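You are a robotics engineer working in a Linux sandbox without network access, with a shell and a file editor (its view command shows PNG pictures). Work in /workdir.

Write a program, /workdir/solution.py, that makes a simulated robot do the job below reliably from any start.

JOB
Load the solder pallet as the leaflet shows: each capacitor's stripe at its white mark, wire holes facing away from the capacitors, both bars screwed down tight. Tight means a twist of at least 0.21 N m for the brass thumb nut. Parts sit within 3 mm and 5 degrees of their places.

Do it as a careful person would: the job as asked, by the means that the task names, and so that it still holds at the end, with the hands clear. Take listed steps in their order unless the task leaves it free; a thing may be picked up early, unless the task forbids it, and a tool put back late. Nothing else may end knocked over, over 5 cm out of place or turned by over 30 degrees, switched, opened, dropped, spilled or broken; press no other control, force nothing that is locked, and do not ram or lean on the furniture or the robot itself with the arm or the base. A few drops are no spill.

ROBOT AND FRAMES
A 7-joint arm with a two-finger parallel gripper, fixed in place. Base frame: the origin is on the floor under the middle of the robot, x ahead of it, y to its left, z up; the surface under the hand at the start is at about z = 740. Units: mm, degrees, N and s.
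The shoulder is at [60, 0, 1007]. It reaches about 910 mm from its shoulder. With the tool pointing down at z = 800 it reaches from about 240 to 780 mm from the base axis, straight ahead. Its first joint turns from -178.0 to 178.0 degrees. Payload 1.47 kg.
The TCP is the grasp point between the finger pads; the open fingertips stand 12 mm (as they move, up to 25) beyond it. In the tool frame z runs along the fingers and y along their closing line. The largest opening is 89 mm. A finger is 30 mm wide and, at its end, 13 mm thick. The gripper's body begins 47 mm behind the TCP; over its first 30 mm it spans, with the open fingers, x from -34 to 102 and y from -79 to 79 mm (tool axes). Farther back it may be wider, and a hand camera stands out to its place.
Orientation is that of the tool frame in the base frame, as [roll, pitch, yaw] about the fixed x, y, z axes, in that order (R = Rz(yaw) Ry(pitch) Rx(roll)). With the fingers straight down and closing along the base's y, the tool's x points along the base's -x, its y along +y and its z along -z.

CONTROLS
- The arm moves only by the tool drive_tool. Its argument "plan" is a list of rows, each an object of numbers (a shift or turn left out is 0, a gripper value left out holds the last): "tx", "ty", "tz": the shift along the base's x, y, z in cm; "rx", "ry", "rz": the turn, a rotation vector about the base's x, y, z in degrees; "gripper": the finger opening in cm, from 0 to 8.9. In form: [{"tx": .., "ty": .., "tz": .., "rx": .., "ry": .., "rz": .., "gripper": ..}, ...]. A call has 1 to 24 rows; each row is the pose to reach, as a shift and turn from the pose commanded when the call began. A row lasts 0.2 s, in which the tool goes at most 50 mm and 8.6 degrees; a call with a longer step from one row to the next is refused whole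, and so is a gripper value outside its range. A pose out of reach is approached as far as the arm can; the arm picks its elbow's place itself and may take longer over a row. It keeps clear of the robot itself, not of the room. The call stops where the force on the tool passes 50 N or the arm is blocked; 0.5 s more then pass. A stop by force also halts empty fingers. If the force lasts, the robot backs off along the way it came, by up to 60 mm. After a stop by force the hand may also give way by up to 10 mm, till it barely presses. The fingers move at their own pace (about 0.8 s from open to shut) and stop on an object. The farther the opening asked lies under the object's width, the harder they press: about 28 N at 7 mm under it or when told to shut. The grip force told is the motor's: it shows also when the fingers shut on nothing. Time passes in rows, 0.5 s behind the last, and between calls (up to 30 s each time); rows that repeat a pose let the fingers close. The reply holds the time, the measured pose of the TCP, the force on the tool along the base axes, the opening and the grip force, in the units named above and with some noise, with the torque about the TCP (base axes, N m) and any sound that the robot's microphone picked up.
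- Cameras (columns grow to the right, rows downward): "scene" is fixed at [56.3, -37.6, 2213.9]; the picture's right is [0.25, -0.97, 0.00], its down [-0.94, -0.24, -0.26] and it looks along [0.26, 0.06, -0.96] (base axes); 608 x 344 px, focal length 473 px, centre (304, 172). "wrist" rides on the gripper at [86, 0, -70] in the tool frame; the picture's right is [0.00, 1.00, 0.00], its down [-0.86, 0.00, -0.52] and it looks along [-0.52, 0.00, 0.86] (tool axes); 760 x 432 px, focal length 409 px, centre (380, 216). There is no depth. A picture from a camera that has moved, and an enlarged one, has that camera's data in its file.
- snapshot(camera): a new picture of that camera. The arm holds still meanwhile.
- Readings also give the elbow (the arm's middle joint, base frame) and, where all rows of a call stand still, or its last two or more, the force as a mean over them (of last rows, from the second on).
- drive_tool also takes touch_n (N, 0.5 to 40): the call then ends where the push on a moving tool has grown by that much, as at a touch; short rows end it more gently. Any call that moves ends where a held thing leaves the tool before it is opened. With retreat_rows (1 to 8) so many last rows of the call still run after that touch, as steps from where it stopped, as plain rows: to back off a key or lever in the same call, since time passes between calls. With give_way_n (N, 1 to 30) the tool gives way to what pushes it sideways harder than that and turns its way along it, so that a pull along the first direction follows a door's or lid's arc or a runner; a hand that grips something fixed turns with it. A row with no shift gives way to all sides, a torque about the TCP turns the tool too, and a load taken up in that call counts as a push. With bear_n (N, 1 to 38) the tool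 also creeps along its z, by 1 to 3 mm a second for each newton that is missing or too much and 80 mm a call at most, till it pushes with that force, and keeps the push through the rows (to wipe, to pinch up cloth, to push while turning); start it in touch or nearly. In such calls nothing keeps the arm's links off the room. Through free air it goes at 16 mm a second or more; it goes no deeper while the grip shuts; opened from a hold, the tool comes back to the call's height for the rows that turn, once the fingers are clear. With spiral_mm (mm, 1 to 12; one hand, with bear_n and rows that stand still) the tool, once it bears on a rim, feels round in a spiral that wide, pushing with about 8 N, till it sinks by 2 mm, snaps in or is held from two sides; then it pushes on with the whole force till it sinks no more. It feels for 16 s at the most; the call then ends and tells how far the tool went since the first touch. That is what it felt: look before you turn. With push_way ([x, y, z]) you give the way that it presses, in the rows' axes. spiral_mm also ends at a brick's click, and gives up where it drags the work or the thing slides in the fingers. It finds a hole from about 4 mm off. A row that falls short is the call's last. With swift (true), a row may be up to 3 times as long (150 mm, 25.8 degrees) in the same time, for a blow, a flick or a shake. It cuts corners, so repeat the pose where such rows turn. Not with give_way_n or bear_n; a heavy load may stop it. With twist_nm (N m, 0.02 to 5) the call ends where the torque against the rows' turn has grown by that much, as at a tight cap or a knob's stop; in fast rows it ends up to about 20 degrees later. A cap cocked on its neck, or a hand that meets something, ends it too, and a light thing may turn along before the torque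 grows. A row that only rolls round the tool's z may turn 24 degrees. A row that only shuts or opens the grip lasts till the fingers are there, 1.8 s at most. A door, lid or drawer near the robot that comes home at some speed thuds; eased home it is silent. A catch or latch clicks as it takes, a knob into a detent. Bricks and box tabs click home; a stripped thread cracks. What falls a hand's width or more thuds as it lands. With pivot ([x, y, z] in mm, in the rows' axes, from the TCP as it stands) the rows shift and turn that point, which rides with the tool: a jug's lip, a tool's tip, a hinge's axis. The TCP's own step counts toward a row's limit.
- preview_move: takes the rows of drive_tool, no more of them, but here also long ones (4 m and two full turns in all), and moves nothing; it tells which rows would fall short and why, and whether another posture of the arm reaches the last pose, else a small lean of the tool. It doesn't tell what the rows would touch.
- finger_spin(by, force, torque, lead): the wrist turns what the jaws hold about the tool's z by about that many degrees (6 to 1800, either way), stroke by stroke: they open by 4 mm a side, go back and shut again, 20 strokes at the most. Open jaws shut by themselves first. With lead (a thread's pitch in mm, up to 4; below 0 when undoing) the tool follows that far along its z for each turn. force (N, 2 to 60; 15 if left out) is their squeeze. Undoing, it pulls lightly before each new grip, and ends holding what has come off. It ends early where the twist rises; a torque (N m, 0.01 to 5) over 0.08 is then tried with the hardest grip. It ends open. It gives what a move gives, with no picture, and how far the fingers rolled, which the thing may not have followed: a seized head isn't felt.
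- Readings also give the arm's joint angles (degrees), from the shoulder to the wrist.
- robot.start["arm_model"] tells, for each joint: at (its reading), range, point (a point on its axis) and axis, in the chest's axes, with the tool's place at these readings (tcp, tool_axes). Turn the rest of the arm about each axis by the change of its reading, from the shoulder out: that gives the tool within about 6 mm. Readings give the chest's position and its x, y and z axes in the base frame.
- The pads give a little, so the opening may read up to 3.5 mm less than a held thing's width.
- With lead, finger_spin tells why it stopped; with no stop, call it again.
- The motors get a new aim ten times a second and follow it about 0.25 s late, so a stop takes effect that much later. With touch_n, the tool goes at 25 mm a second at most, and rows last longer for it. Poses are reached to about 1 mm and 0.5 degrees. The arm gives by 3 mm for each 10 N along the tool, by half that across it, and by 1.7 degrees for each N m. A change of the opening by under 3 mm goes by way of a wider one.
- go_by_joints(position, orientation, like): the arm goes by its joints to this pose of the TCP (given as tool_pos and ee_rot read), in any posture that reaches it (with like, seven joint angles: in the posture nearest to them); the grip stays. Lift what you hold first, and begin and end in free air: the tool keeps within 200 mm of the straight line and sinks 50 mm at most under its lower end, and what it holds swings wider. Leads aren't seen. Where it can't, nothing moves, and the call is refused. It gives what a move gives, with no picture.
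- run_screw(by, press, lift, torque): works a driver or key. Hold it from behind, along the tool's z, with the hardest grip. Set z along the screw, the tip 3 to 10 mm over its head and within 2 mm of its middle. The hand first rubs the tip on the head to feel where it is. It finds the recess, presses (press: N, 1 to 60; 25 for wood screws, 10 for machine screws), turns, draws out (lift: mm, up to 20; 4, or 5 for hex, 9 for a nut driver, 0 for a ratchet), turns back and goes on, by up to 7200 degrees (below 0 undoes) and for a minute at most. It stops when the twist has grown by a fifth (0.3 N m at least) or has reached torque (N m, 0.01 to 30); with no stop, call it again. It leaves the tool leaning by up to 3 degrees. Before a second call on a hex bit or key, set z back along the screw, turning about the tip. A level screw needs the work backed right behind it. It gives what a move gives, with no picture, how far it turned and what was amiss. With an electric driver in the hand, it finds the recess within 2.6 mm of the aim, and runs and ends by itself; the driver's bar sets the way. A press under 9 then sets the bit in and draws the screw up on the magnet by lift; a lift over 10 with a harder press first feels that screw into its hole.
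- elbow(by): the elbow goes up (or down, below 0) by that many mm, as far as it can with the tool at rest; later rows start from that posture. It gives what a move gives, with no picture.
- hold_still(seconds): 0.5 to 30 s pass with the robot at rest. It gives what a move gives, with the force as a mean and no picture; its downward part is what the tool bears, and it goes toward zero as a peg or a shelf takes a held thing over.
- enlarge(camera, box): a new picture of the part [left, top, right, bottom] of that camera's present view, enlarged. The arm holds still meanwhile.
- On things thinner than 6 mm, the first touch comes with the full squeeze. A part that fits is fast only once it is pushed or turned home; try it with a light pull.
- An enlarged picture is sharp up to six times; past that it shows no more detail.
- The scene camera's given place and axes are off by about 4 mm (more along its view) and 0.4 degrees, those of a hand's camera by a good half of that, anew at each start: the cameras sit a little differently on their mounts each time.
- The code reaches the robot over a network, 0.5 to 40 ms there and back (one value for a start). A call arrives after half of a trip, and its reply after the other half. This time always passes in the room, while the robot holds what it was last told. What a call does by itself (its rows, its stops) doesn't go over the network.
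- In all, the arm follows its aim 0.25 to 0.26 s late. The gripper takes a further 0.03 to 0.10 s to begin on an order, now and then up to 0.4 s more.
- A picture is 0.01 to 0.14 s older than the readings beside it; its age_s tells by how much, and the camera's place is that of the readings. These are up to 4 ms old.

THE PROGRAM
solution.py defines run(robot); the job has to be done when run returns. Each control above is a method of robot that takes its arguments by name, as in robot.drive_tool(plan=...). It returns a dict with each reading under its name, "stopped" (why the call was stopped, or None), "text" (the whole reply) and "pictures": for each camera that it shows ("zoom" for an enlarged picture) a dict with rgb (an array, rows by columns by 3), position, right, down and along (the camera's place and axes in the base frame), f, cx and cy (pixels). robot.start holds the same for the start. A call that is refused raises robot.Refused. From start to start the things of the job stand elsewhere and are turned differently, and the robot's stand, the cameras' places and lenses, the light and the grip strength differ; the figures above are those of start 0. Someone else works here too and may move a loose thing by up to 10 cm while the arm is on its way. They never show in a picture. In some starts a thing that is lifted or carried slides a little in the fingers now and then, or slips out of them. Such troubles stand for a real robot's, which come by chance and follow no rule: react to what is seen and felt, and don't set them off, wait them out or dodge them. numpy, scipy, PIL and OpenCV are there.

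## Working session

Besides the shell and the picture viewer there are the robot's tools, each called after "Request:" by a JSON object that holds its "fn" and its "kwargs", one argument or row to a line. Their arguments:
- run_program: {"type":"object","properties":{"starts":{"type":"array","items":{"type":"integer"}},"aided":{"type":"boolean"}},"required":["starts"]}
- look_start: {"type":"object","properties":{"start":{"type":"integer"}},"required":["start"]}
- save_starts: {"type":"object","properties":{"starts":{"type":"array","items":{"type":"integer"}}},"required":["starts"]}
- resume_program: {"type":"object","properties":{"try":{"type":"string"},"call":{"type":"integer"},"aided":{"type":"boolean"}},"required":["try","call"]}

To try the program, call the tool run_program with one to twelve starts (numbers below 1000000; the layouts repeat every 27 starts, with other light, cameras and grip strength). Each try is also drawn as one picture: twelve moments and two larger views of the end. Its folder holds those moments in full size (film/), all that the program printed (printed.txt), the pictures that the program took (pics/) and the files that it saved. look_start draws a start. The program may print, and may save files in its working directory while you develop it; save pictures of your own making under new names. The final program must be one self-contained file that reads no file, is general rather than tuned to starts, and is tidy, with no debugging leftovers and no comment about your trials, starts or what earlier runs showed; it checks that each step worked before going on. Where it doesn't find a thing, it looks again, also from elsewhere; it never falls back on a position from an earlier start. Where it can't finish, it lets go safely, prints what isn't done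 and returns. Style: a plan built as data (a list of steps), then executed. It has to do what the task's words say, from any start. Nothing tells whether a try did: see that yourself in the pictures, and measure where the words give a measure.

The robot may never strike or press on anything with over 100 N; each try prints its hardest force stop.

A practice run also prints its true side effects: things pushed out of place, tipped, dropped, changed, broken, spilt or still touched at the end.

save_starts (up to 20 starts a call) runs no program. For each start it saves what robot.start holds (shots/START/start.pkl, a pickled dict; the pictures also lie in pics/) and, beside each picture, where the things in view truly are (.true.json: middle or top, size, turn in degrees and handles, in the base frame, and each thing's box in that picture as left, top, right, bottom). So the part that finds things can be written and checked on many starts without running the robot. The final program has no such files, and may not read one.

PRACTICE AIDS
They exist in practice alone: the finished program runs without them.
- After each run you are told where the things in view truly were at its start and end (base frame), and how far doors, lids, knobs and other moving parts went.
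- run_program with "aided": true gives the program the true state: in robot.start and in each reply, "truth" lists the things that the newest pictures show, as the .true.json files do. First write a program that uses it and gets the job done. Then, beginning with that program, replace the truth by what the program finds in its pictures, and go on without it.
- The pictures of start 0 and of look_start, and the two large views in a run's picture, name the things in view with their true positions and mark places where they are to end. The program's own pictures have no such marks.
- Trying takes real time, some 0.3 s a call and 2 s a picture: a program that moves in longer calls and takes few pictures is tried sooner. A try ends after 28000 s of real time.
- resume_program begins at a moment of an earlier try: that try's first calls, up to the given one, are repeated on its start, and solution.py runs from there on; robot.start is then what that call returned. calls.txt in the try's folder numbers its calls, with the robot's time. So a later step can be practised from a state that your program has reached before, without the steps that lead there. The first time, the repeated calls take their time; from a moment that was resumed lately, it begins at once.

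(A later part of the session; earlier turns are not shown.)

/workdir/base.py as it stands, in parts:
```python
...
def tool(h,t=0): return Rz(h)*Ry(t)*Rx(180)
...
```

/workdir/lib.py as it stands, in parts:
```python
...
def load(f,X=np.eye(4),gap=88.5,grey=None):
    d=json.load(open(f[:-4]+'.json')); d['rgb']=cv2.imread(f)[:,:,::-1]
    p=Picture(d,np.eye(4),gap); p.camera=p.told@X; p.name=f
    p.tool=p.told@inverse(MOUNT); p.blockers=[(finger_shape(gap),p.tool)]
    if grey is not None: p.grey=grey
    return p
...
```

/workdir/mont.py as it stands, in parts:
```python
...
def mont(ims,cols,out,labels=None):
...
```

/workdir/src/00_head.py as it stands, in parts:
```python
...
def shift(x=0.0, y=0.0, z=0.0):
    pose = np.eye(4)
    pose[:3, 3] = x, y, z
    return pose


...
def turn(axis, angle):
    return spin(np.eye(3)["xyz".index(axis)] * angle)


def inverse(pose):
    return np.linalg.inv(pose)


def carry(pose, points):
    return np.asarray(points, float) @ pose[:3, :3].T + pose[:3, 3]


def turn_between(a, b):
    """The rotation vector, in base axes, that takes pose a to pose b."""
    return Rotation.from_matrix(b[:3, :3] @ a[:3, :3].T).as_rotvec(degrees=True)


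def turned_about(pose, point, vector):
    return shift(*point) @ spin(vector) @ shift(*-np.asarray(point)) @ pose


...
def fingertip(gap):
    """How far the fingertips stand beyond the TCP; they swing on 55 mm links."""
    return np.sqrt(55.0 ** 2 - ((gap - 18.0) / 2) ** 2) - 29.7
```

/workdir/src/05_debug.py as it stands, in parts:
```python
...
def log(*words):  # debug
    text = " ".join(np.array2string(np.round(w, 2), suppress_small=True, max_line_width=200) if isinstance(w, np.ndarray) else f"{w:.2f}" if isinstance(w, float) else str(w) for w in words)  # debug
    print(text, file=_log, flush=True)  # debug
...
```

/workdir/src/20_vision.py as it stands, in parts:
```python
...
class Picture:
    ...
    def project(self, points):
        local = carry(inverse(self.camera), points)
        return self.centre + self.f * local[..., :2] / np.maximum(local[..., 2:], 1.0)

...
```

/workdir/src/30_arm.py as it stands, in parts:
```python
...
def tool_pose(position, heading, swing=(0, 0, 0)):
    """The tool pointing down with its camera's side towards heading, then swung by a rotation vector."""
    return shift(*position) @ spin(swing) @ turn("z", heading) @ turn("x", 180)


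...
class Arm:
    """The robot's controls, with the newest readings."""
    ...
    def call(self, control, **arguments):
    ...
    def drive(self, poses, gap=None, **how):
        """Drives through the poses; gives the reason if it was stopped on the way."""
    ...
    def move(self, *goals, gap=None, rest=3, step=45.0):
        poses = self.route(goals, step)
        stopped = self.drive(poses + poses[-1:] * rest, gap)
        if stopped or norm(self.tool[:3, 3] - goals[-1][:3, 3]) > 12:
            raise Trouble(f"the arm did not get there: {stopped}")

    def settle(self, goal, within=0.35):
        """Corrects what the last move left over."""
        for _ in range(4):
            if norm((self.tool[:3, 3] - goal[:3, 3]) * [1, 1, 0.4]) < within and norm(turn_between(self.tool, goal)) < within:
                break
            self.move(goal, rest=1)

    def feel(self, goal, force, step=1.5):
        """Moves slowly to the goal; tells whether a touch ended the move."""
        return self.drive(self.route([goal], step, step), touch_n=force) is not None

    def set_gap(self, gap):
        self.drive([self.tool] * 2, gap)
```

```bash
cd /workdir; cat src/30_arm.py src/35_grasp.py; cat build.py lib.py x1.py t5.py
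```

```text
# ---------------------------------------------------------------- the arm

def tool_pose(position, heading, swing=(0, 0, 0)):
    """The tool pointing down with its camera's side towards heading, then swung by a rotation vector."""
    return shift(*position) @ spin(swing) @ turn("z", heading) @ turn("x", 180)


def heading_and_swing(pose):
    swing = unit(np.cross(-UP, pose[:3, 2])) * (180 - lean_of(pose))
    return bearing((spin(-swing) @ pose)[:3, 0]), swing


def azimuth(pose):
    return bearing(pose[:3, 3] - SHOULDER)


def rows_for(poses, start, gap=None):
    rows = []
    for pose in poses:
        values = [*(pose[:3, 3] - start[:3, 3]) / 10, *turn_between(start, pose)]
        rows.append(dict(zip(("tx", "ty", "tz", "rx", "ry", "rz"), map(float, values))))
        if gap is not None:
            rows[-1]["gripper"] = float(np.clip(gap, 0, 89)) / 10
    return rows


class Arm:
    """The robot's controls, with the newest readings."""

    def __init__(self, robot):
        self.robot = robot
        self.note(robot.start)

    def note(self, reply):
        self.reply, self.gap = reply, reply["finger_gap"]
        self.tool = shift(*reply["tool_pos"])
        self.tool[:3, :3] = Rotation.from_euler("xyz", reply["ee_rot"], degrees=True).as_matrix()

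    def call(self, control, **arguments):
        try:
            reply = getattr(self.robot, control)(**arguments)
        except self.robot.Refused as refusal:
            raise Trouble(f"{control} was refused: {refusal}") from refusal
        if "tool_pos" in reply:
            self.note(reply)
        debug_call(self, control, arguments, reply)  # debug
        return reply

    def drive(self, poses, gap=None, **how):
        """Drives through the poses; gives the reason if it was stopped on the way."""
        start = self.tool
        while poses:
            chunk, poses = poses[:24], poses[24:]
            stopped = self.call("drive_tool", plan=rows_for(chunk, start, gap), **how)["stopped"]
            if stopped:
                return stopped
            start = chunk[-1]
        return None

    def route(self, goals, step=45.0, turn_step=7.5):
        """Poses on straight lines through the goals, turning the way that the last joint allows."""
        poses, start = [], self.tool
        heading, swing = heading_and_swing(start)
        free = azimuth(start) - self.reply["joint angles"][6]
        heading = free + wrap(heading - free)
        for goal in goals:
            new_heading, new_swing = heading_and_swing(goal)
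            new_heading = heading + wrap(new_heading - heading)
            if abs(new_heading - azimuth(goal)) > 184:
                new_heading = azimuth(goal) + wrap(new_heading - azimuth(goal))
            way = goal[:3, 3] - start[:3, 3]
            count = int(max(norm(way) / step, np.hypot(new_heading - heading, norm(new_swing - swing)) / turn_step)) + 1
            poses += [tool_pose(start[:3, 3] + t * way, heading + t * (new_heading - heading), swing + t * (new_swing - swing))
                      for t in np.arange(1, count + 1) / count]
            start, heading, swing = goal, new_heading, new_swing
        return poses

    def move(self, *goals, gap=None, rest=3, step=45.0):
        poses = self.route(goals, step)
        stopped = self.drive(poses + poses[-1:] * rest, gap)
        if stopped or norm(self.tool[:3, 3] - goals[-1][:3, 3]) > 12:
            raise Trouble(f"the arm did not get there: {stopped}")

    def settle(self, goal, within=0.35):
        """Corrects what the last move left over."""
        for _ in range(4):
            if norm((self.tool[:3, 3] - goal[:3, 3]) * [1, 1, 0.4]) < within and norm(turn_between(self.tool, goal)) < within:
                break
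            self.move(goal, rest=1)

    def feel(self, goal, force, step=1.5):
        """Moves slowly to the goal; tells whether a touch ended the move."""
        return self.drive(self.route([goal], step, step), touch_n=force) is not None

    def set_gap(self, gap):
        self.drive([self.tool] * 2, gap)


# ---------------------------------------------------------------- choosing how to take hold

SPARE_OPENING = 8.0
MARGINS = ((0, 9.0), (1.5, 4.0), (3, 1.5), (5, 0.5), (8, 0.0))  # free room round the hand, and its cost
Grasp = namedtuple("Grasp", "tool width cost")  # the tool's pose in the part's frame


def hand_points(width, gap):
    """Points on the hand (tool frame), opened to gap and as long as when it has shut on width."""
    tip, points = fingertip(width), [patch(34, 0, 136, 158, -47, 16, 18)]
    for side in (-1, 1):
        points.append(patch(0, side * (gap / 2 + 6.8), 30.5, 13.6, tip, 8, 4))
        points += [patch(0, side * (gap / 2 + 6.8), 30.5, 13.6, tip - back, 2, 3) for back in range(6, 42, 6)]
        points += [patch(0, side * (gap / 2 + 13.6), 15, 0, tip - back, 3, 1) for back in range(8, 42, 8)]
        points.append(patch(0, side * (gap / 2 + 25), 36, 26, tip - 42, 6, 5))
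    points += [patch(32, 0, 165, 158, z, 2, 6) for z in (-77, -120)]
    points += [circle(0, 0, 62, z, 10) for z in (-160, -210, -260)]
    return np.vstack(points)


def in_reach(tools):
    """Whether the wrist, behind each of these tool poses, is neither too far out nor on the robot."""
    along = tools[..., :3, 2]
    flange = tools[..., :3, 3] - 247 * along - SHOULDER
    wrist = flange - 76 * unit(flange - along * (flange * along).sum(-1, keepdims=True))
    return (np.linalg.norm(wrist, axis=-1) < 634) & (np.linalg.norm(flange[..., :2], axis=-1) > 195)


def grasps_of(kind, slanted):
    """The ways to hold a part: from above it, or else from every side."""
    grasps = []
    for rank, (angle, width) in enumerate(kind.grips):
        if angle is None and not slanted:
            continue
        closing = turn("x", 90) if angle is None else turn("z", angle - 90)
        for flip, slant in product((0, 180), np.arange(-180, 180, 10) if slanted else [0]):
            frame = shift(*kind.middle) @ closing @ turn("y", slant) @ turn("x", 180) @ turn("z", flip)
            for depth, aside in product((2, 0, -2.5, -5), (0, -5, 5, -10, 10) if slanted else (0, -5, 5)):
                cost = 0.5 * (2 - depth) + 0.25 * abs(aside) + (0.3 * rank if kind.period else 0) + 2 * (angle is None)
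                grasps.append(Grasp(frame @ shift(aside, 0, depth - fingertip(width)), width, cost))
    return grasps


class Room:
    """How much room the hand has among the things, judged by a map of heights."""

    def __init__(self, heights):
        self.heights = heights
        self.grown = [cv2.dilate(heights, cv2.getStructuringElement(cv2.MORPH_ELLIPSE, (int(2 * margin) | 1,) * 2)) + 1.2
                      for margin, _ in MARGINS]

    def crowding(self, poses, points):
        """For each pose, the cost of the room that is left round the points; infinite where they touch."""
        placed = np.einsum("nij,kj->nki", poses[:, :3, :3], points) + poses[:, None, :3, 3]
        costs, left = np.full(len(poses), np.inf), np.arange(len(poses))
        for grown, (_, cost) in zip(self.grown, MARGINS):
            left = left[(placed[left, :, 2] > heights_at(grown, placed[left])).all(1)]
            costs[left] = cost
        return costs

    def costs(self, grasps, part):
        """What each grasp of a part at this pose costs, by reach, lean, the last joint's range and room."""
        tools = part @ np.array([grasp.tool for grasp in grasps])
        widths = np.array([grasp.width for grasp in grasps])
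        lean = np.degrees(np.arccos(np.clip(-tools[:, 2, 2], -1, 1)))
        outward = unit((tools[:, :3, 3] - SHOULDER) * [1, 1, 0])
        costs = (lean / 25) ** 2 + 1.0 * ((tools[:, :3, 0] * outward).sum(1) < -0.93)
        costs[(lean > 61) | ~in_reach(tools) | ~in_reach(shift(z=40) @ tools)] = np.inf
        for width in set(widths):
            some = np.flatnonzero((widths == width) & np.isfinite(costs))
            for chunk in np.array_split(some, len(some) // 500 + 1):
                costs[chunk] += self.crowding(tools[chunk], hand_points(width, width + SPARE_OPENING))
        return costs


def free_spots(scene, room, kind):
    """Bare places on the table, between things that stand on it, where a part can be set down."""
    known = np.vstack([carry(pose, shape.vertices)[:, :2] for shape, pose in scene.fixtures.items() if shape is not LEAFLET]
                      + [scene.visited])
    fences = ConvexHull(known).equations
    radius = float(np.linalg.norm((kind.shape.vertices - kind.shape.middle)[:, :2], axis=1).max())
    spots = patch(500, 0, 600, 1200, TABLE_Z, 31, 61)
    bare = heights_at(cv2.distanceTransform((room.heights < TABLE_Z + 0.5).astype(np.uint8), cv2.DIST_L2, 3), spots)
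    inside = -(spots[:, :2] @ fences[:, :2].T + fences[:, 2]).max(1)
    out = np.linalg.norm((spots - SHOULDER)[:, :2], axis=1)
    merit = np.minimum(bare, radius + 70) + np.minimum(inside, 30) - 0.25 * np.maximum(0, abs(out - 480) - 110)
    merit[(bare < min(radius, 50) + 6) | (inside < 0) | (out > 680) | (out < 260)] = -np.inf
    chosen = []
    while len(chosen) < 5 and np.isfinite(merit.max()):
        chosen.append(spots[merit.argmax()])
        merit[np.linalg.norm(spots - chosen[-1], axis=1) < 70] = -np.inf
    return chosen


def resting_places(scene, room, kind, rest):
    """Poses in which a part can be let go on the bare table."""
    poses = np.array([resting(kind.shape, rest, yaw, spot) for spot in free_spots(scene, room, kind)
                      for yaw in range(0, 360, 30)]).reshape(-1, 4, 4)
    return poses[room.crowding(shift(z=2) @ poses, kind.shape.points[::2]) <= 0.5]


def ranked(costs, grasps, goals):
    return [(costs[i], grasps[i], goals[i]) for i in np.argsort(costs, kind="stable") if np.isfinite(costs[i])]


def direct_moves(room, thing, seats, tool):
    """Ways to take a part straight to its seat, the best first: (cost, grasp, the part's goal)."""
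    grasps, moves = grasps_of(thing.kind, False), []
    taking = room.costs(grasps, thing.pose) + [grasp.cost + norm(turn_between(tool, thing.pose @ grasp.tool)) / 200
                                               for grasp in grasps]
    for seat in seats:
        moves += ranked(taking + room.costs(grasps, seat), grasps, [seat] * len(grasps))
    return sorted(moves, key=lambda move: move[0])


def indirect_moves(scene, room, thing, tool):
    """Ways to set a part down on a free spot, nearer to upright or better to get at; the best first."""
    kind, moves = thing.kind, []
    grasps = grasps_of(kind, True)
    taking = room.costs(grasps, thing.pose) + [grasp.cost for grasp in grasps]
    taking = taking + [norm(turn_between(tool, thing.pose @ grasp.tool)) / 200 if np.isfinite(cost) else 0
                       for cost, grasp in zip(taking, grasps)]
    present = min(kind.rests, key=lambda rest: abs(lean_of(rest) - lean_of(thing.pose)))
    for left, rest in ((0, UPRIGHT), (7, None), (20, turn("x", 90)), (20, turn("x", -90)), (30, OVERTURNED)):
        if left and lean_of(present) < 45:
            break
        for grasp_index in [i for i in np.argsort(taking)[:400] if np.isfinite(taking[i])][:0]:
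            pass
    return moves
import glob,sys,re
final='final' in sys.argv
extra=[a for a in sys.argv[1:] if a.endswith('.py')]
fs=sorted(glob.glob('src/*.py'))
s=''.join(open(f).read() for f in fs if not(final and 'debug' in f))+''.join('\n\n'+open(f).read() for f in extra)
if final: s=''.join(l for l in s.splitlines(True) if not l.rstrip().endswith('# debug'))
open('solution.py','w').write(s); compile(s,'solution.py','exec'); print(len(s.splitlines()),'lines')
import numpy as np,cv2,json,glob,sys,time
__name__,_n='__offline__',__name__
for f in sorted(glob.glob('src/*.py')): exec(compile(open(f).read(),f,'exec'))
__name__=_n
from mont import mont
MOUNT=np.eye(4); MOUNT[:3,:3]=np.array([[0,1,0],[-.855,0,-.518],[-.518,0,.855]]).T; MOUNT[:3,3]=[85.5,0,-70]
def load(f,X=np.eye(4),gap=88.5,grey=None):
    d=json.load(open(f[:-4]+'.json')); d['rgb']=cv2.imread(f)[:,:,::-1]
    p=Picture(d,np.eye(4),gap); p.camera=p.told@X; p.name=f
    p.tool=p.told@inverse(MOUNT); p.blockers=[(finger_shape(gap),p.tool)]
    if grey is not None: p.grey=grey
    return p
def draw(p,items,k=1,crop=None,r=14):
    im=cv2.imread(p.name) if hasattr(p,'name') else p.rgb[:,:,::-1].astype(np.uint8)
    im=cv2.resize(im,None,fx=k,fy=k,interpolation=cv2.INTER_CUBIC); al=[np.zeros((0,2))]
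    for sh,T in items:
        P,_=p.edges_of(sh,T); uv=(p.project(P)+.5)*k-.5; al.append(uv)
        for u,v in uv: cv2.circle(im,(int(u*16),int(v*16)),r,(255,0,255),-1,cv2.LINE_AA,4)
    if crop and len(np.vstack(al)):
        al=np.vstack(al); a=np.maximum(al.min(0)-crop,0).astype(int); b=(al.max(0)+crop).astype(int); im=im[a[1]:b[1],a[0]:b[0]]
    return im
def truth(s): return json.load(open(f'shots/{s%27}/pics/000_scene.true.json'))['things']
STARTS=(0,1,3,6,7,15,17,22,24,37,40,48)
def files(s,kind='wrist',run='009'): return sorted(glob.glob(f'runs/{run}_start{s}/pics/*{kind}.png'))
def run(robot):
    a=Arm(robot)
    PAL=shift(478,19.3,740)@turn('z',-90)
    a.move(tool_pose([478,-12,900],-90),gap=40)
    S=carry(PAL,[31,0,67])
    # finger outline: heading -90 -> closing along base x; approach the stud along +x
    for g in (40,):
      for d in (2,5,8,12,16,22,28,34,40,46):
        tip=fingertip(g); z=S[2]-d+tip
        P0=tool_pose([S[0]-g/2-(24 if d<20 else 42),S[1],z],-90)
        a.move(P0); a.settle(P0)
        hit=a.feel(shift(x=24 if d<20 else 36)@P0,2,1.0)
        log('OUT g',a.gap,'d',d,'hit',hit,'thick',S[0]-3-a.tool[0,3]-a.gap/2,'F',a.reply['force'])
        a.move(P0,rest=0)
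    a.move(shift(z=70)@a.tool)
    # finger width: heading 0 -> closing along y; one finger in line with stud
    for d in (3,12,25,40):
        g=40; z=S[2]-d+fingertip(g)
        P0=tool_pose([S[0]-32,S[1]+g/2+(3 if d<20 else 8),z],0)
        a.move(shift(z=50)@P0,P0); a.settle(P0)
        hit=a.feel(shift(x=24)@P0,2,1.0)
        log('WIDTH d',d,'hit',hit,'half',S[0]-3-a.tool[0,3],'F',a.reply['force'])
        a.move(P0,shift(z=50)@P0,rest=0)
    def shot():
        a.call('snapshot',camera='wrist')
    def carry_to(part,G,width,seat,rim,force=8,opening=14):
        P=part@G
        a.move(shift(z=90)@a.tool,shift(z=90)@P,shift(z=60)@P,gap=width+opening); shot()
        a.move(shift(z=25)@P); a.settle(shift(z=25)@P)
        log('pick touch',a.feel(P,5,4))
        a.set_gap(width-8); log('GAP',a.gap,a.reply['grasp_force']); shot()
        H=inverse(a.tool)@part; H[1,3]=(inverse(P)@part)[1,3]
        Q=seat@inverse(H)
        a.move(shift(z=80)@a.tool,shift(z=80)@Q,shift(z=rim+12)@Q); shot()
        a.move(shift(z=rim+2)@Q); a.settle(shift(z=rim+2)@Q)
        hit=a.feel(shift(z=-4)@Q,force,1.0)
        log('SEAT',hit,a.tool[:3,3]-Q[:3,3],a.reply['force'],a.reply['torque'])
        return Q
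    def leave(width):
        a.set_gap(width+8); a.move(shift(z=60)@a.tool); shot()
    def grasp(centre,h,width,tipz): return tool_pose([centre[0],centre[1],tipz+fingertip(width)],h)
    B=PAL@shift(69,56,10)
    carry_to(shift(511.9,-223.4,740)@turn('z',85.5),grasp((3,0),0,26,10),26,B,4); leave(26)
    carry_to(shift(451.4,305.4,752)@turn('z',33.1),grasp((0,0),0,50,16),50,B@shift(-38,0,1.6),7); leave(50)
    carry_to(shift(578.2,219.3,752)@turn('z',-145.3),grasp((0,0),180,22,14),22,B@shift(39,18,1.6),7); leave(22)
    carry_to(shift(642.6,-7.8,740)@turn('z',76.6),grasp((0,0),90,26,8.5),26,B@shift(39,-25,1.6),6); leave(26)
    carry_to(shift(592.1,-314.2,740)@turn('z',-3.9),grasp((0,0),90,24,2),24,PAL@shift(31,0,42),25); leave(24)
    Q=carry_to(shift(315.8,118.2,740)@turn('z',-90),grasp((0,0),90,27.5,7),27.5,PAL@shift(31,0,54),13,force=4)
    shot()
    for i in range(4):
        r=a.call('finger_spin',by=720 if i==0 else 1800,force=15,torque=0.3,lead=1.0); shot()
    a.move(shift(z=60)@a.tool); shot()
from lib import *
import pickle,lib
cal=pickle.load(open('cal.pkl','rb')); cal[6]=(shift(-.1,2,1.6),shift(428,119.3,740)@turn('z',-90)); greys=pickle.load(open('col.pkl','rb'))[1]
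V='-v' in sys.argv
if not V: lib.log=lambda *a:None
NM={'board':'small circuit board','blue relay':'blue power relay','black relay':'black power relay','capacitor':'capacitor','terminal block':'terminal block'}
for s in [int(a) for a in sys.argv[1:] if a.isdigit()]:
    X,T=cal[s]; ps=[load(f,X,grey=greys[s]) for f in files(s)[1:8]]; t=time.time()
    sc=Scene(); sc.add_fixture(PALLET,T)
    for sh in (TRAY,LEAFLET):
        a,p=sc.find_fixture(sh,ps,range(-102,-77,6))
        if a>.4: sc.add_fixture(sh,p)
    out=[]
    for k in KINDS:
        sc.detect(k,ps); o=k.name[:5]+':'
        for th in sc.of_kind(k):
            tr=[x for x in truth(s) if x['name']==NM.get(k.name)]
            o+=' %.2f'%th.score
            if tr:
                x=min(tr,key=lambda x:norm(np.array(x['centre'])-th.middle)); d=norm(np.array(x['centre'])-th.middle); a=wrap(x['yaw']-bearing(th.pose[:3,0]))
                a=wrap(a*360/k.period)*k.period/360 if k.period else 0
                if d>2.5 or abs(a)>3 or abs(lean_of(th.pose)-x['tilt'])>3: o+='[d%.0f a%.0f l%.0f/%d]'%(d,a,lean_of(th.pose),x['tilt'])
            elif lean_of(th.pose)>3: o+='[l%.0f]'%lean_of(th.pose)
        if len(sc.of_kind(k))<k.count: o+=' MISSING'
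        out.append(o)
    print(s,' | '.join(out),round(time.time()-t),flush=True)
    pickle.dump([(th.kind.name,th.pose,th.score) for th in sc.things]+[('fix',p,0) for p in sc.fixtures.values()],open(f'/tmp/sc{s}.pkl','wb'))
```

View /workdir/start0/pics/000_scene.png

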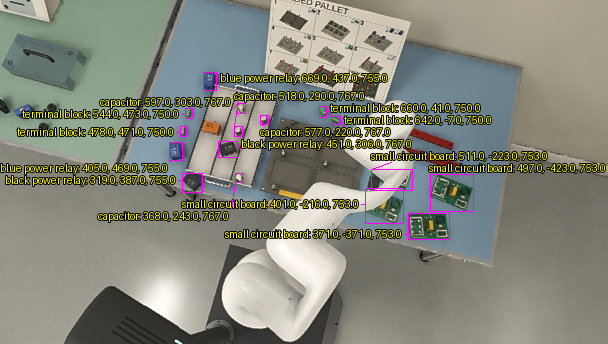

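```bash
cd /workdir; cat mont.py; ls shots/0/pics; python - <<'E'
import json
d=json.load(open('shots/0/pics/000_scene.true.json')); print(d.keys()); print(d['things'][0]); print([k for k in d if k!='things'], [ (t['name']) for t in d['things']])
E
ls runs; ls view | wc -l
```

```text
import sys,cv2,numpy as np
def mont(ims,cols,out,labels=None):
    h=max(i.shape[0] for i in ims);w=max(i.shape[1] for i in ims)
    rows=(len(ims)+cols-1)//cols
    M=np.zeros((rows*h,cols*w,3),np.uint8)
    for k,i in enumerate(ims):
        i=i.copy()
        if labels: cv2.putText(i,str(labels[k]),(3,16),0,0.55,(0,0,255),2)
        M[k//cols*h:k//cols*h+i.shape[0],k%cols*w:k%cols*w+i.shape[1]]=i
    cv2.imwrite(out,M)
000_scene.json
000_scene.png
000_scene.true.json
000_wrist.json
000_wrist.png
000_wrist.true.json
dict_keys(['time_s', 'things'])
{'name': 'small circuit board', 'centre': [371.0, -371.0, 753.0], 'size': [120.0, 80.0, 26.0], 'yaw': -74.0, 'tilt': 0, 'foot_top_z': [740.0, 766.0], 'box': [408, 213, 449, 239]}
['time_s'] ['small circuit board', 'small circuit board', 'small circuit board', 'small circuit board', 'blue power relay', 'blue power relay', 'black power relay', 'black power relay', 'capacitor', 'capacitor', 'capacitor', 'capacitor', 'terminal block', 'terminal block', 'terminal block', 'terminal block']
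002_start1
004_start0
005_start1
005_start15
005_start2
005_start22
005_start24
005_start27
005_start3
005_start4
005_start5
005_start6
005_start7
005_start8
006_start0
007_start0
008_start0
009_start0
009_start1
009_start15
009_start17
009_start22
009_start24
009_start3
009_start37
009_start40
009_start48
009_start6
009_start7
010_start0
10
```

```bash
cd /workdir; cat > /tmp/lf.py <<'E'
import sys; sys.path.insert(0,'/workdir')
from lib import *
ims=[]
for s in range(27):
    p=load(f'shots/{s}/pics/000_scene.png'); p.blockers=[]
    im=cv2.imread(p.name)
    # find the leaflet: brightest big region near expected spot
    best=None
    g=cv2.cvtColor(im,cv2.COLOR_BGR2GRAY).astype(np.float32)
    def rect(T,n=3):
        u,v=np.meshgrid(np.linspace(-230,230,460*n//4),np.linspace(310,-10,320*n//4))
        P=carry(T@turn('x',60),np.stack([u,v,0*u],-1)); return p.project(P).astype(np.float32)
    for x in range(640,850,10):
        for y in range(-200,220,10):
            T=shift(x,y,740)@turn('z',-90)
            a=np.array([[i,j,0] for i in(-203,203) for j in np.linspace(8,200,8)]+[[i,6,0] for i in np.linspace(-200,200,12)])
            b=np.array([[i,j,0] for i in(-220,220) for j in np.linspace(8,200,8)]+[[i,-12,0] for i in np.linspace(-200,200,12)])
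            f=lambda q:cv2.remap(g,p.project(carry(T@turn('x',60),q)).astype(np.float32)[None],None,1,borderMode=1).mean()
            sc=f(a)-f(b)
            if best is None or sc>best[0]: best=(sc,T)
    ims.append(cv2.remap(im,rect(best[1]),None,cv2.INTER_CUBIC))
mont(ims,6,'view/lf.png',list(range(27)))
E
python /tmp/lf.py
```

```text
(no output)
```

View /workdir/view/lf.png

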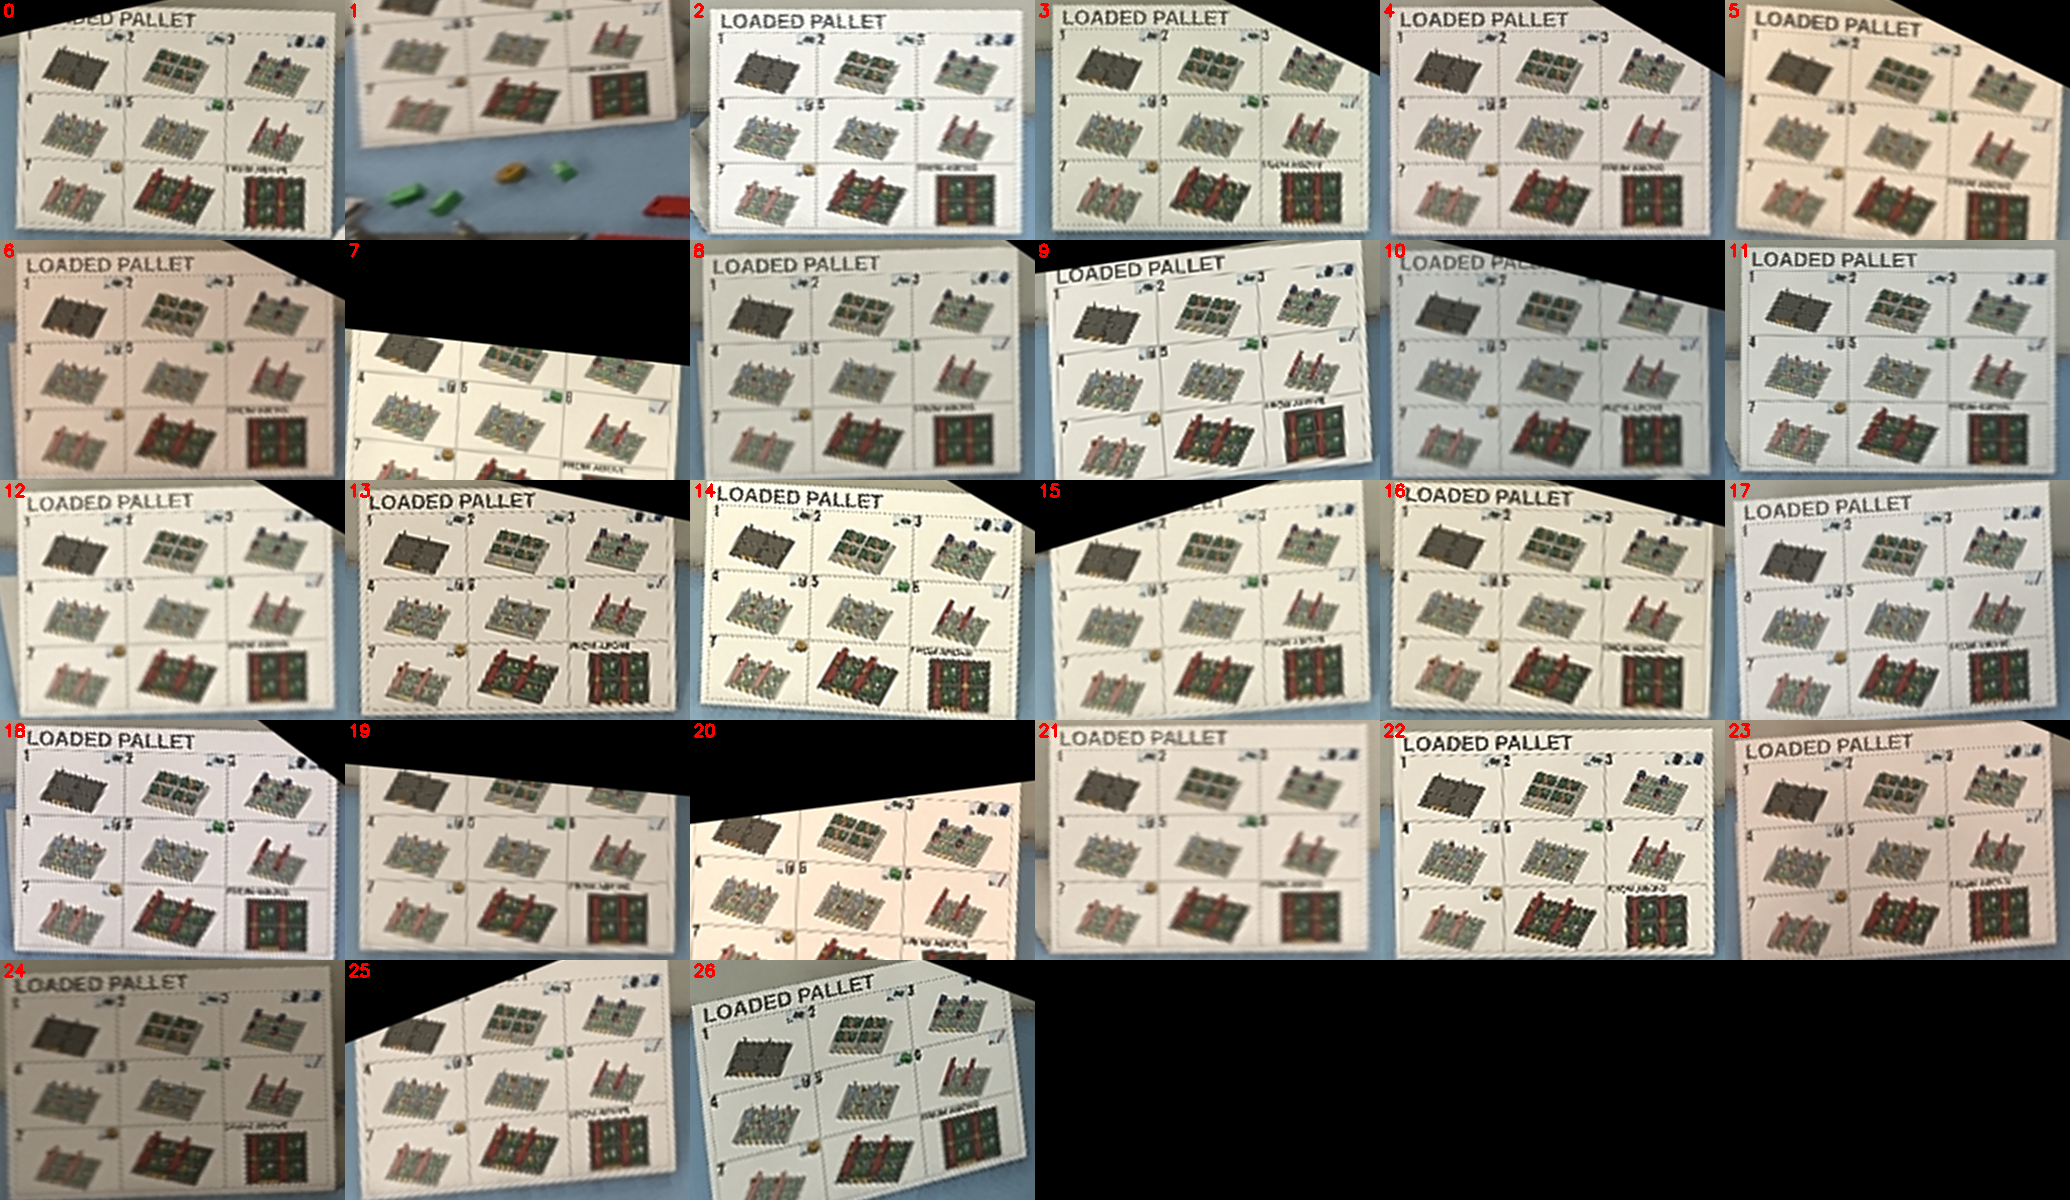

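```bash
cd /workdir; cat > x2.py <<'E'
def run(robot):
    a=Arm(robot)
    PAL=shift(478,19.3,740)@turn('z',-90)
    a.move(tool_pose([478,-12,900],-90),gap=0)
    def probe(name,xy,z,h=-90):
        tip=fingertip(a.gap)
        a.move(tool_pose([*xy,860],h),tool_pose([*xy,z+tip+6],h))
        for f in (2,2,6):
            a.feel(tool_pose([*xy,z+tip-5],h),f,0.5)
            a.drive([a.tool]*3)
            log('PROBE',name,f,a.tool[2,3]-tip-740,a.reply.get('mean force'),a.gap)
            a.move(tool_pose([*xy,z+tip+4],h))
        a.move(tool_pose([*xy,860],h),rest=0)
    probe('table',(290,-90),740)
    probe('table2',(680,-110),740)
    probe('pocket',carry(PAL,[69,56,0])[:2],750)
    probe('pocket2',carry(PAL,[-69,-56,0])[:2],750)
    probe('margin',carry(PAL,[100,116,0])[:2],750)
    probe('rim',carry(PAL,[90,99,0])[:2],754)
    probe('stud',carry(PAL,[31,0,0])[:2],807)
    probe('pin',carry(PAL,[31,113,0])[:2],797)
    probe('tray',(520,350),752)
    def take(part,G,width,opening=10):
        P=part@G
        a.move(shift(z=90)@a.tool,shift(z=90)@P,shift(z=25)@P,gap=width+opening); a.settle(shift(z=25)@P)
        a.feel(P,5,4)
        a.set_gap(width-8); log('GAP',a.gap,a.reply['grasp_force'])
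        H=inverse(a.tool)@part; H[1,3]=(inverse(P)@part)[1,3]
        return H
    def trial(Q,rim,off,how):
        Q0=Q; Q=turned_about(shift(*off[:2],0)@Q,Q[:3,3],[0,0,off[2]])
        a.move(shift(z=rim+3)@Q); a.settle(shift(z=rim+3)@Q); t=a.reply['clock']; s=a.tool[:3,3]-Q0[:3,3]
        if how=='touch': a.feel(shift(z=-8)@Q,18,1.0)
        if how=='give':
            a.feel(shift(z=-4)@Q,4,1.0); a.drive([a.tool]*10,bear_n=12,give_way_n=1.5)
        if how=='spiral':
            a.feel(shift(z=-4)@Q,4,1.0); a.drive([a.tool]*3,bear_n=12,spiral_mm=3)
        log('TRIAL',how,off,'from',s,'to',a.tool[:3,3]-Q0[:3,3],turn_between(Q0,a.tool),'F',a.reply['force'],'t',a.reply['clock']-t,'gap',a.gap)
        a.move(shift(z=rim+3)@a.tool)
    def grasp(centre,h,width,tipz): return tool_pose([centre[0],centre[1],tipz+fingertip(width)],h)
    B=PAL@shift(69,56,10)
    H=take(shift(511.9,-223.4,740)@turn('z',85.5),grasp((3,0),0,26,10),26); Q=B@inverse(H)
    a.move(shift(z=80)@a.tool,shift(z=80)@Q)
    for off in ((0,0,0),(1.5,0,0),(0,-1.5,0),(-1,1,1)):
        for how in ('touch','give','spiral'): trial(Q,4,off,how)
    a.feel(shift(z=-8)@Q,18,1.0); a.drive([a.tool]*10,bear_n=5,give_way_n=1.5); a.set_gap(34); a.move(shift(z=60)@a.tool)
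    H=take(shift(642.6,-7.8,740)@turn('z',76.6),grasp((0,0),90,26,8.5),26); Q=B@shift(39,-25,1.6)@inverse(H)
    a.move(shift(z=80)@a.tool,shift(z=80)@Q)
    for off in ((0,0,0),(1,0,0),(-1,0,0),(0,1,0),(0,-1,0),(2,0,0),(-2,1,2)):
        for how in ('touch','give','spiral'): trial(Q,6,off,how)
        a.call('snapshot',camera='wrist')
    a.feel(shift(z=-8)@Q,18,1.0); a.drive([a.tool]*10,bear_n=5,give_way_n=1.5); a.set_gap(34); a.move(shift(z=60)@a.tool)
    a.call('snapshot',camera='wrist')
E
python build.py x2.py
```

```text
1090 lines
```

Request:
{"fn": "run_program", "kwargs": {
  "starts": [0]
}}

```text
start 0: the program crashed; ended at 163 s after 90 calls; force stops 0; side effects: stray relay is still touched; picture: runs/011_start0/film.png
truly, at the start (base frame, mm): small circuit board middle [371.0, -371.0, 753.0], turned -74.0 degrees; small circuit board middle [401.0, -216.0, 753.0], turned -98.0 degrees; small circuit board middle [497.0, -423.0, 753.0], turned -99.0 degrees; small circuit board middle [511.0, -223.0, 753.0], turned 86.0 degrees; blue power relay middle [669.0, 437.0, 755.0], turned 100.0 degrees; blue power relay middle [405.0, 469.0, 755.0], turned -66.0 degrees; black power relay middle [319.0, 387.0, 755.0], turned -26.0 degrees; black power relay middle [451.0, 306.0, 767.0], turned 33.0 degrees; capacitor middle [597.0, 303.0, 767.0], turned -70.0 degrees; capacitor middle [577.0, 220.0, 767.0], turned -147.0 degrees; capacitor middle [518.0, 290.0, 767.0], turned 82.0 degrees; capacitor middle [368.0, 243.0, 767.0], turned -49.0 degrees; terminal block middle [478.0, 471.0, 750.0], turned -164.0 degrees; terminal block middle [642.0, -7.0, 750.0], turned 77.0 degrees; terminal block middle [660.0, 41.0, 750.0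], turned -140.0 degrees; terminal block middle [544.0, 473.0, 750.0], turned -173.0 degrees
truly, at the end (base frame, mm): small circuit board middle [371.0, -371.0, 753.0], turned -74.0 degrees; small circuit board middle [401.0, -216.0, 753.0], turned -98.0 degrees; small circuit board middle [497.0, -423.0, 753.0], turned -99.0 degrees; small circuit board middle [511.0, -223.0, 753.0], turned 86.0 degrees; blue power relay middle [669.0, 437.0, 755.0], turned 100.0 degrees; blue power relay middle [405.0, 469.0, 755.0], turned -66.0 degrees; black power relay middle [319.0, 387.0, 755.0], turned -26.0 degrees; black power relay middle [451.0, 306.0, 767.0], turned 33.0 degrees; capacitor middle [597.0, 303.0, 767.0], turned -70.0 degrees; capacitor middle [577.0, 220.0, 767.0], turned -147.0 degrees; capacitor middle [518.0, 290.0, 767.0], turned 82.0 degrees; capacitor middle [368.0, 243.0, 767.0], turned -49.0 degrees; terminal block middle [478.0, 471.0, 750.0], turned -164.0 degrees; terminal block middle [642.0, -7.0, 750.0], turned 77.0 degrees; terminal block middle [660.0, 41.0, 750.0], turned -140.0 degrees; terminal block middle [544.0, 473.0, 750.0], turned -173.0 degrees
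Traceback (most recent call last):
  File "solution.py", line 1059, in run
    probe('tray',(520,350),752)
    ~~~~~^^^^^^^^^^^^^^^^^^^^^^
  File "solution.py", line 1044, in probe
    a.move(tool_pose([*xy,860],h),tool_pose([*xy,z+tip+6],h))
    ~~~~~~^^^^^^^^^^^^^^^^^^^^^^^^^^^^^^^^^^^^^^^^^^^^^^^^^^^
  File "solution.py", line 890, in move
    raise Trouble(f"the arm did not get there: {stopped}")
<run_path>.Trouble: the arm did not get there: None
```

```bash
cd /workdir; grep -v '^   #' runs/011_start0/log.txt; tail -2 runs/011_start0/log.txt
```

```text
PROBE table 2 -0.07 [-0.04, 0.01, 0.73] 0.10
PROBE table 2 -0.27 [0.14, -0.17, 0.22] 0.10
PROBE table 6 0.03 [0.16, -0.06, 0.53] 0.10
PROBE table2 2 -0.07 [0.22, 0.28, 0.59] 0.10
PROBE table2 2 -0.17 [-0.03, -0.14, 0.34] 0.10
PROBE table2 6 -0.07 [0.01, -0.24, 0.23] 0.10
PROBE pocket 2 10.83 [0.31, 0.25, -0.18] 0.10
PROBE pocket 2 10.83 [0.13, 0.36, 0.12] 0.10
PROBE pocket 6 10.93 [-0.15, 0.19, 0.13] 0.10
PROBE pocket2 2 11.13 [-0.12, 0.05, 0.16] 0.10
PROBE pocket2 2 10.93 [-0.03, 0.02, 0.15] 0.10
PROBE pocket2 6 10.73 [0.16, -0.17, 0.22] 0.10
PROBE margin 2 10.93 [0.26, 0.12, 0.39] 0.10
PROBE margin 2 10.83 [0.12, -0.05, -0.11] 0.10
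PROBE margin 6 10.83 [-0.3, 0.06, 0.43] 0.10
PROBE rim 2 14.83 [0.09, -0.23, 0.3] 0.10
PROBE rim 2 14.63 [-0.02, -0.01, 0.09] 0.10
PROBE rim 6 14.73 [0.15, -0.03, 0.23] 0.10
PROBE stud 2 67.33 [-0.19, 0.16, 0.58] 0.10
PROBE stud 2 67.03 [-0.2, -0.03, 0.22] 0.10
PROBE stud 6 67.03 [-0.17, -0.25, 0.27] 0.10
PROBE pin 2 59.03 [-0.25, 0.43, 0.34] 0.10
PROBE pin 2 59.03 [-0.17, -0.02, 0.54] 0.10
PROBE pin 6 59.03 [-0.08, -0.07, 0.29] 0.10
   #89 159.90 drive_tool 1  (590.8 -11.8 860.1 | -90.0 lean 0.4) gap 0.10 F [-1.0, -0.6, 0.2] q [-13  19  13 112  -5  50  92]   
   #90 163.20 drive_tool 14  (526.5 356.7 805.9 | -90.0 lean 1.1) gap 0.10 F [-3.7, -2.7, 32.6] q [ 20  34  20 100 -15  48 137]   
```

```bash
cd /workdir; sed -i "/^    probe('/d; s/shift(69,56,10)/shift(69,56,11)/" x2.py; python build.py x2.py; cat dims.py; cat d1.py
```

```text
1081 lines
# offline fit of model dimensions
import numpy as np,cv2,json,glob
for f in ('00_head','10_shapes','20_vision'): exec(open(f'src/{f}.py').read())
from mont import mont
X0=shift(1.8,2.4,1.4)@spin([-.07,0,-.07])
def load(f,X=X0,gap=88.5):
    d=json.load(open(f[:-4]+'.json')); d['rgb']=cv2.imread(f)[:,:,::-1]
    p=Picture(d,np.eye(4),gap); p.camera=p.told@X; p.name=f
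    C=np.eye(4); C[:3,:3]=np.array([[0,1,0],[-.855,0,-.518],[-.518,0,.855]]).T; C[:3,3]=[85.5,0,-70]
    p.tool=p.told@inverse(C); p.blockers=[(finger_shape(gap),p.tool)]
    return p
def draw(p,items,k=1,crop=None):
    im=cv2.imread(p.name) if hasattr(p,'name') else p.rgb[:,:,::-1].astype(np.uint8)
    im=cv2.resize(im,None,fx=k,fy=k,interpolation=cv2.INTER_CUBIC); al=[]
    for sh,T in items:
        P,_=p.edges_of(sh,T); uv=(p.project(P)+.5)*k-.5; al.append(uv)
        for u,v in uv: cv2.circle(im,(int(u*16),int(v*16)),14,(255,0,255),-1,cv2.LINE_AA,4)
    if crop and len(np.vstack(al)):
        al=np.vstack(al); a=np.maximum(al.min(0)-crop,0).astype(int); b=(al.max(0)+crop).astype(int); im=im[a[1]:b[1],a[0]:b[0]]
    return im
def fitdims(build,D,obs,fixed=(),reaches=(2,1.5,1,.7,.5),dz=0,xy=1):
    # obs: list of [pic,pose]; every picture gets own flat pose tied loosely
    keys=[k for k in D if k not in fixed]; D0=dict(D); D=dict(D); tot=np.zeros(len(keys)+6*len(obs))
    for reach in reaches:
        sh=build(D); alt=[build({**D,k:D[k]+1e-3}) for k in keys]; J=[];O=[];S=[]
        for i,(p,T) in enumerate(obs):
            eye=carry(inverse(T),p.eye); allp=carry(T,sh.edges_from(eye)[0]); P,N=p.edges_of(sh,T)
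            if len(P)<8: continue
            idx=cKDTree(allp).query(P)[1]; g=sight_normals(p,P,N); j=np.zeros((len(P),len(tot)))
            for n,a in enumerate(alt):
                q=carry(T,a.edges_from(eye)[0])
                if len(q)==len(allp): j[:,n]=((q[idx]-P)*g).sum(1)/1e-3
            j[:,len(keys)+6*i:len(keys)+6*i+6]=np.hstack([g,np.radians(np.cross(P-T[:3,3],g))])
            o,s=steps_across(p,P,N,reach); J.append(j);O.append(o);S.append(s)
        sp=np.array([1.5]*len(keys)+[xy,xy,.15+dz,0,0,1]*len(obs))
        c=solve_steps(np.vstack(J),np.vstack(O),np.vstack(S),tot,sp,np.geomspace(reach/2,max(reach/4,.15),10)); tot+=c
        for n,k in enumerate(keys): D[k]+=c[n]
        for i,o in enumerate(obs):
            w=c[len(keys)+6*i:][:6]; o[1]=shift(*w[:3])@turned_about(o[1],o[1][:3,3],w[3:])
    print({k:round(float(v),2) for k,v in D.items()})
    print([(np.round(o[1][:3,3],1).tolist(),round(bearing(o[1][:3,0]),2)) for o in obs][:8])
    return D
def pic(run,n): return load(glob.glob(f'runs/{run}/pics/{n:03d}_*.png')[0])
from dims import *
def pallet(D):
    s=Shape(3)
    s.box(0,0,D['L'],D['W'],0,D['H'])
    for x in (-1,1):
        for y in (-1,1): s.fence(x*D['px'],y*D['py'],D['pl'],D['pw'],D['wall'],D['H'],D['H']+D['ph'],D['bev'])
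    s.outline(corners(D['sx'],D['sy'],D['sl'],D['sw'],D['H'])); s.outline(corners(D['lx'],D['sy'],D['ll'],D['lw'],D['H']))
    s.step=1.5
    for x in (-1,1):
        for y in (-1,0,1):
            u,v=x*D['px']+D['ux'],y*D['uy']; top=D['pin'] if y else D['stud']; r=D['rp'] if y else D['rs']
            s.tube(u,v,D['r'],D['H'],D['sh']); s.ring(u,v,D['r'],D['H']); s.ring(u,v,D['r2'],D['sh'])
            s.tube(u,v,r,D['sh'],top-1); s.ring(u,v,D['rt'] if y else D['rst'],top)
    return s
D=dict(L=300,W=256,H=8,px=70,py=56,pl=121.5,pw=81.5,wall=4.5,ph=3,bev=.8,sx=-37.5,sy=-119,sl=106,sw=16,lx=90,ll=56,lw=13,ux=-38,uy=114,pin=54,stud=68,rp=3,rs=3,r=6,r2=5.8,sh=40,rt=2.3,rst=2.4)
T=shift(478.5,19.5,740)@turn('z',-90)
ps=[load(f) for f in sorted(glob.glob('runs/008_start0/pics/*zoom.png'))]+[pic('006_start0',n) for n in (24,26,29)]
T=refine(pallet(D),T,ps,reach=3); print(T[:3,3],bearing(T[:3,0]))
obs=[[p,T] for p in ps]
D=fitdims(pallet,D,obs)
mont([draw(p,[(pallet(D),T)]) for p,T in [obs[i] for i in (2,6,7,14)]],2,'view/a.png')
```

Request:
{"fn": "run_program", "kwargs": {
  "starts": [0]
}}

```text
start 0: the program ran to its end; ended at 482 s after 257 calls; force stops 0; side effects: none; picture: runs/012_start0/film.png
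truly, at the start (base frame, mm): small circuit board middle [371.0, -371.0, 753.0], turned -74.0 degrees; small circuit board middle [401.0, -216.0, 753.0], turned -98.0 degrees; small circuit board middle [497.0, -423.0, 753.0], turned -99.0 degrees; small circuit board middle [511.0, -223.0, 753.0], turned 86.0 degrees; blue power relay middle [669.0, 437.0, 755.0], turned 100.0 degrees; blue power relay middle [405.0, 469.0, 755.0], turned -66.0 degrees; black power relay middle [319.0, 387.0, 755.0], turned -26.0 degrees; black power relay middle [451.0, 306.0, 767.0], turned 33.0 degrees; capacitor middle [597.0, 303.0, 767.0], turned -70.0 degrees; capacitor middle [577.0, 220.0, 767.0], turned -147.0 degrees; capacitor middle [518.0, 290.0, 767.0], turned 82.0 degrees; capacitor middle [368.0, 243.0, 767.0], turned -49.0 degrees; terminal block middle [478.0, 471.0, 750.0], turned -164.0 degrees; terminal block middle [642.0, -7.0, 750.0], turned 77.0 degrees; terminal block middle [660.0, 41.0, 750.0], turned -140.0 degrees; terminal block middle [544.0, 473.0, 750.0], turned -173.0 degrees
truly, at the end (base frame, mm): small circuit board middle [371.0, -371.0, 753.0], turned -74.0 degrees; small circuit board middle [401.0, -216.0, 753.0], turned -98.0 degrees; small circuit board middle [497.0, -423.0, 753.0], turned -99.0 degrees; small circuit board middle [532.0, -49.0, 764.0], turned -90.0 degrees; blue power relay middle [669.0, 437.0, 755.0], turned 100.0 degrees; blue power relay middle [405.0, 469.0, 755.0], turned -66.0 degrees; black power relay middle [319.0, 387.0, 755.0], turned -26.0 degrees; black power relay middle [451.0, 306.0, 767.0], turned 33.0 degrees; capacitor middle [597.0, 303.0, 767.0], turned -70.0 degrees; capacitor middle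 [577.0, 220.0, 767.0], turned -147.0 degrees; capacitor middle [518.0, 290.0, 767.0], turned 82.0 degrees; capacitor middle [368.0, 243.0, 767.0], turned -49.0 degrees; terminal block middle [478.0, 471.0, 750.0], turned -164.0 degrees; terminal block middle [507.0, -87.0, 763.0], turned -90.0 degrees; terminal block middle [660.0, 41.0, 750.0], turned -140.0 degrees; terminal block middle [544.0, 473.0, 750.0], turned -173.0 degrees
```

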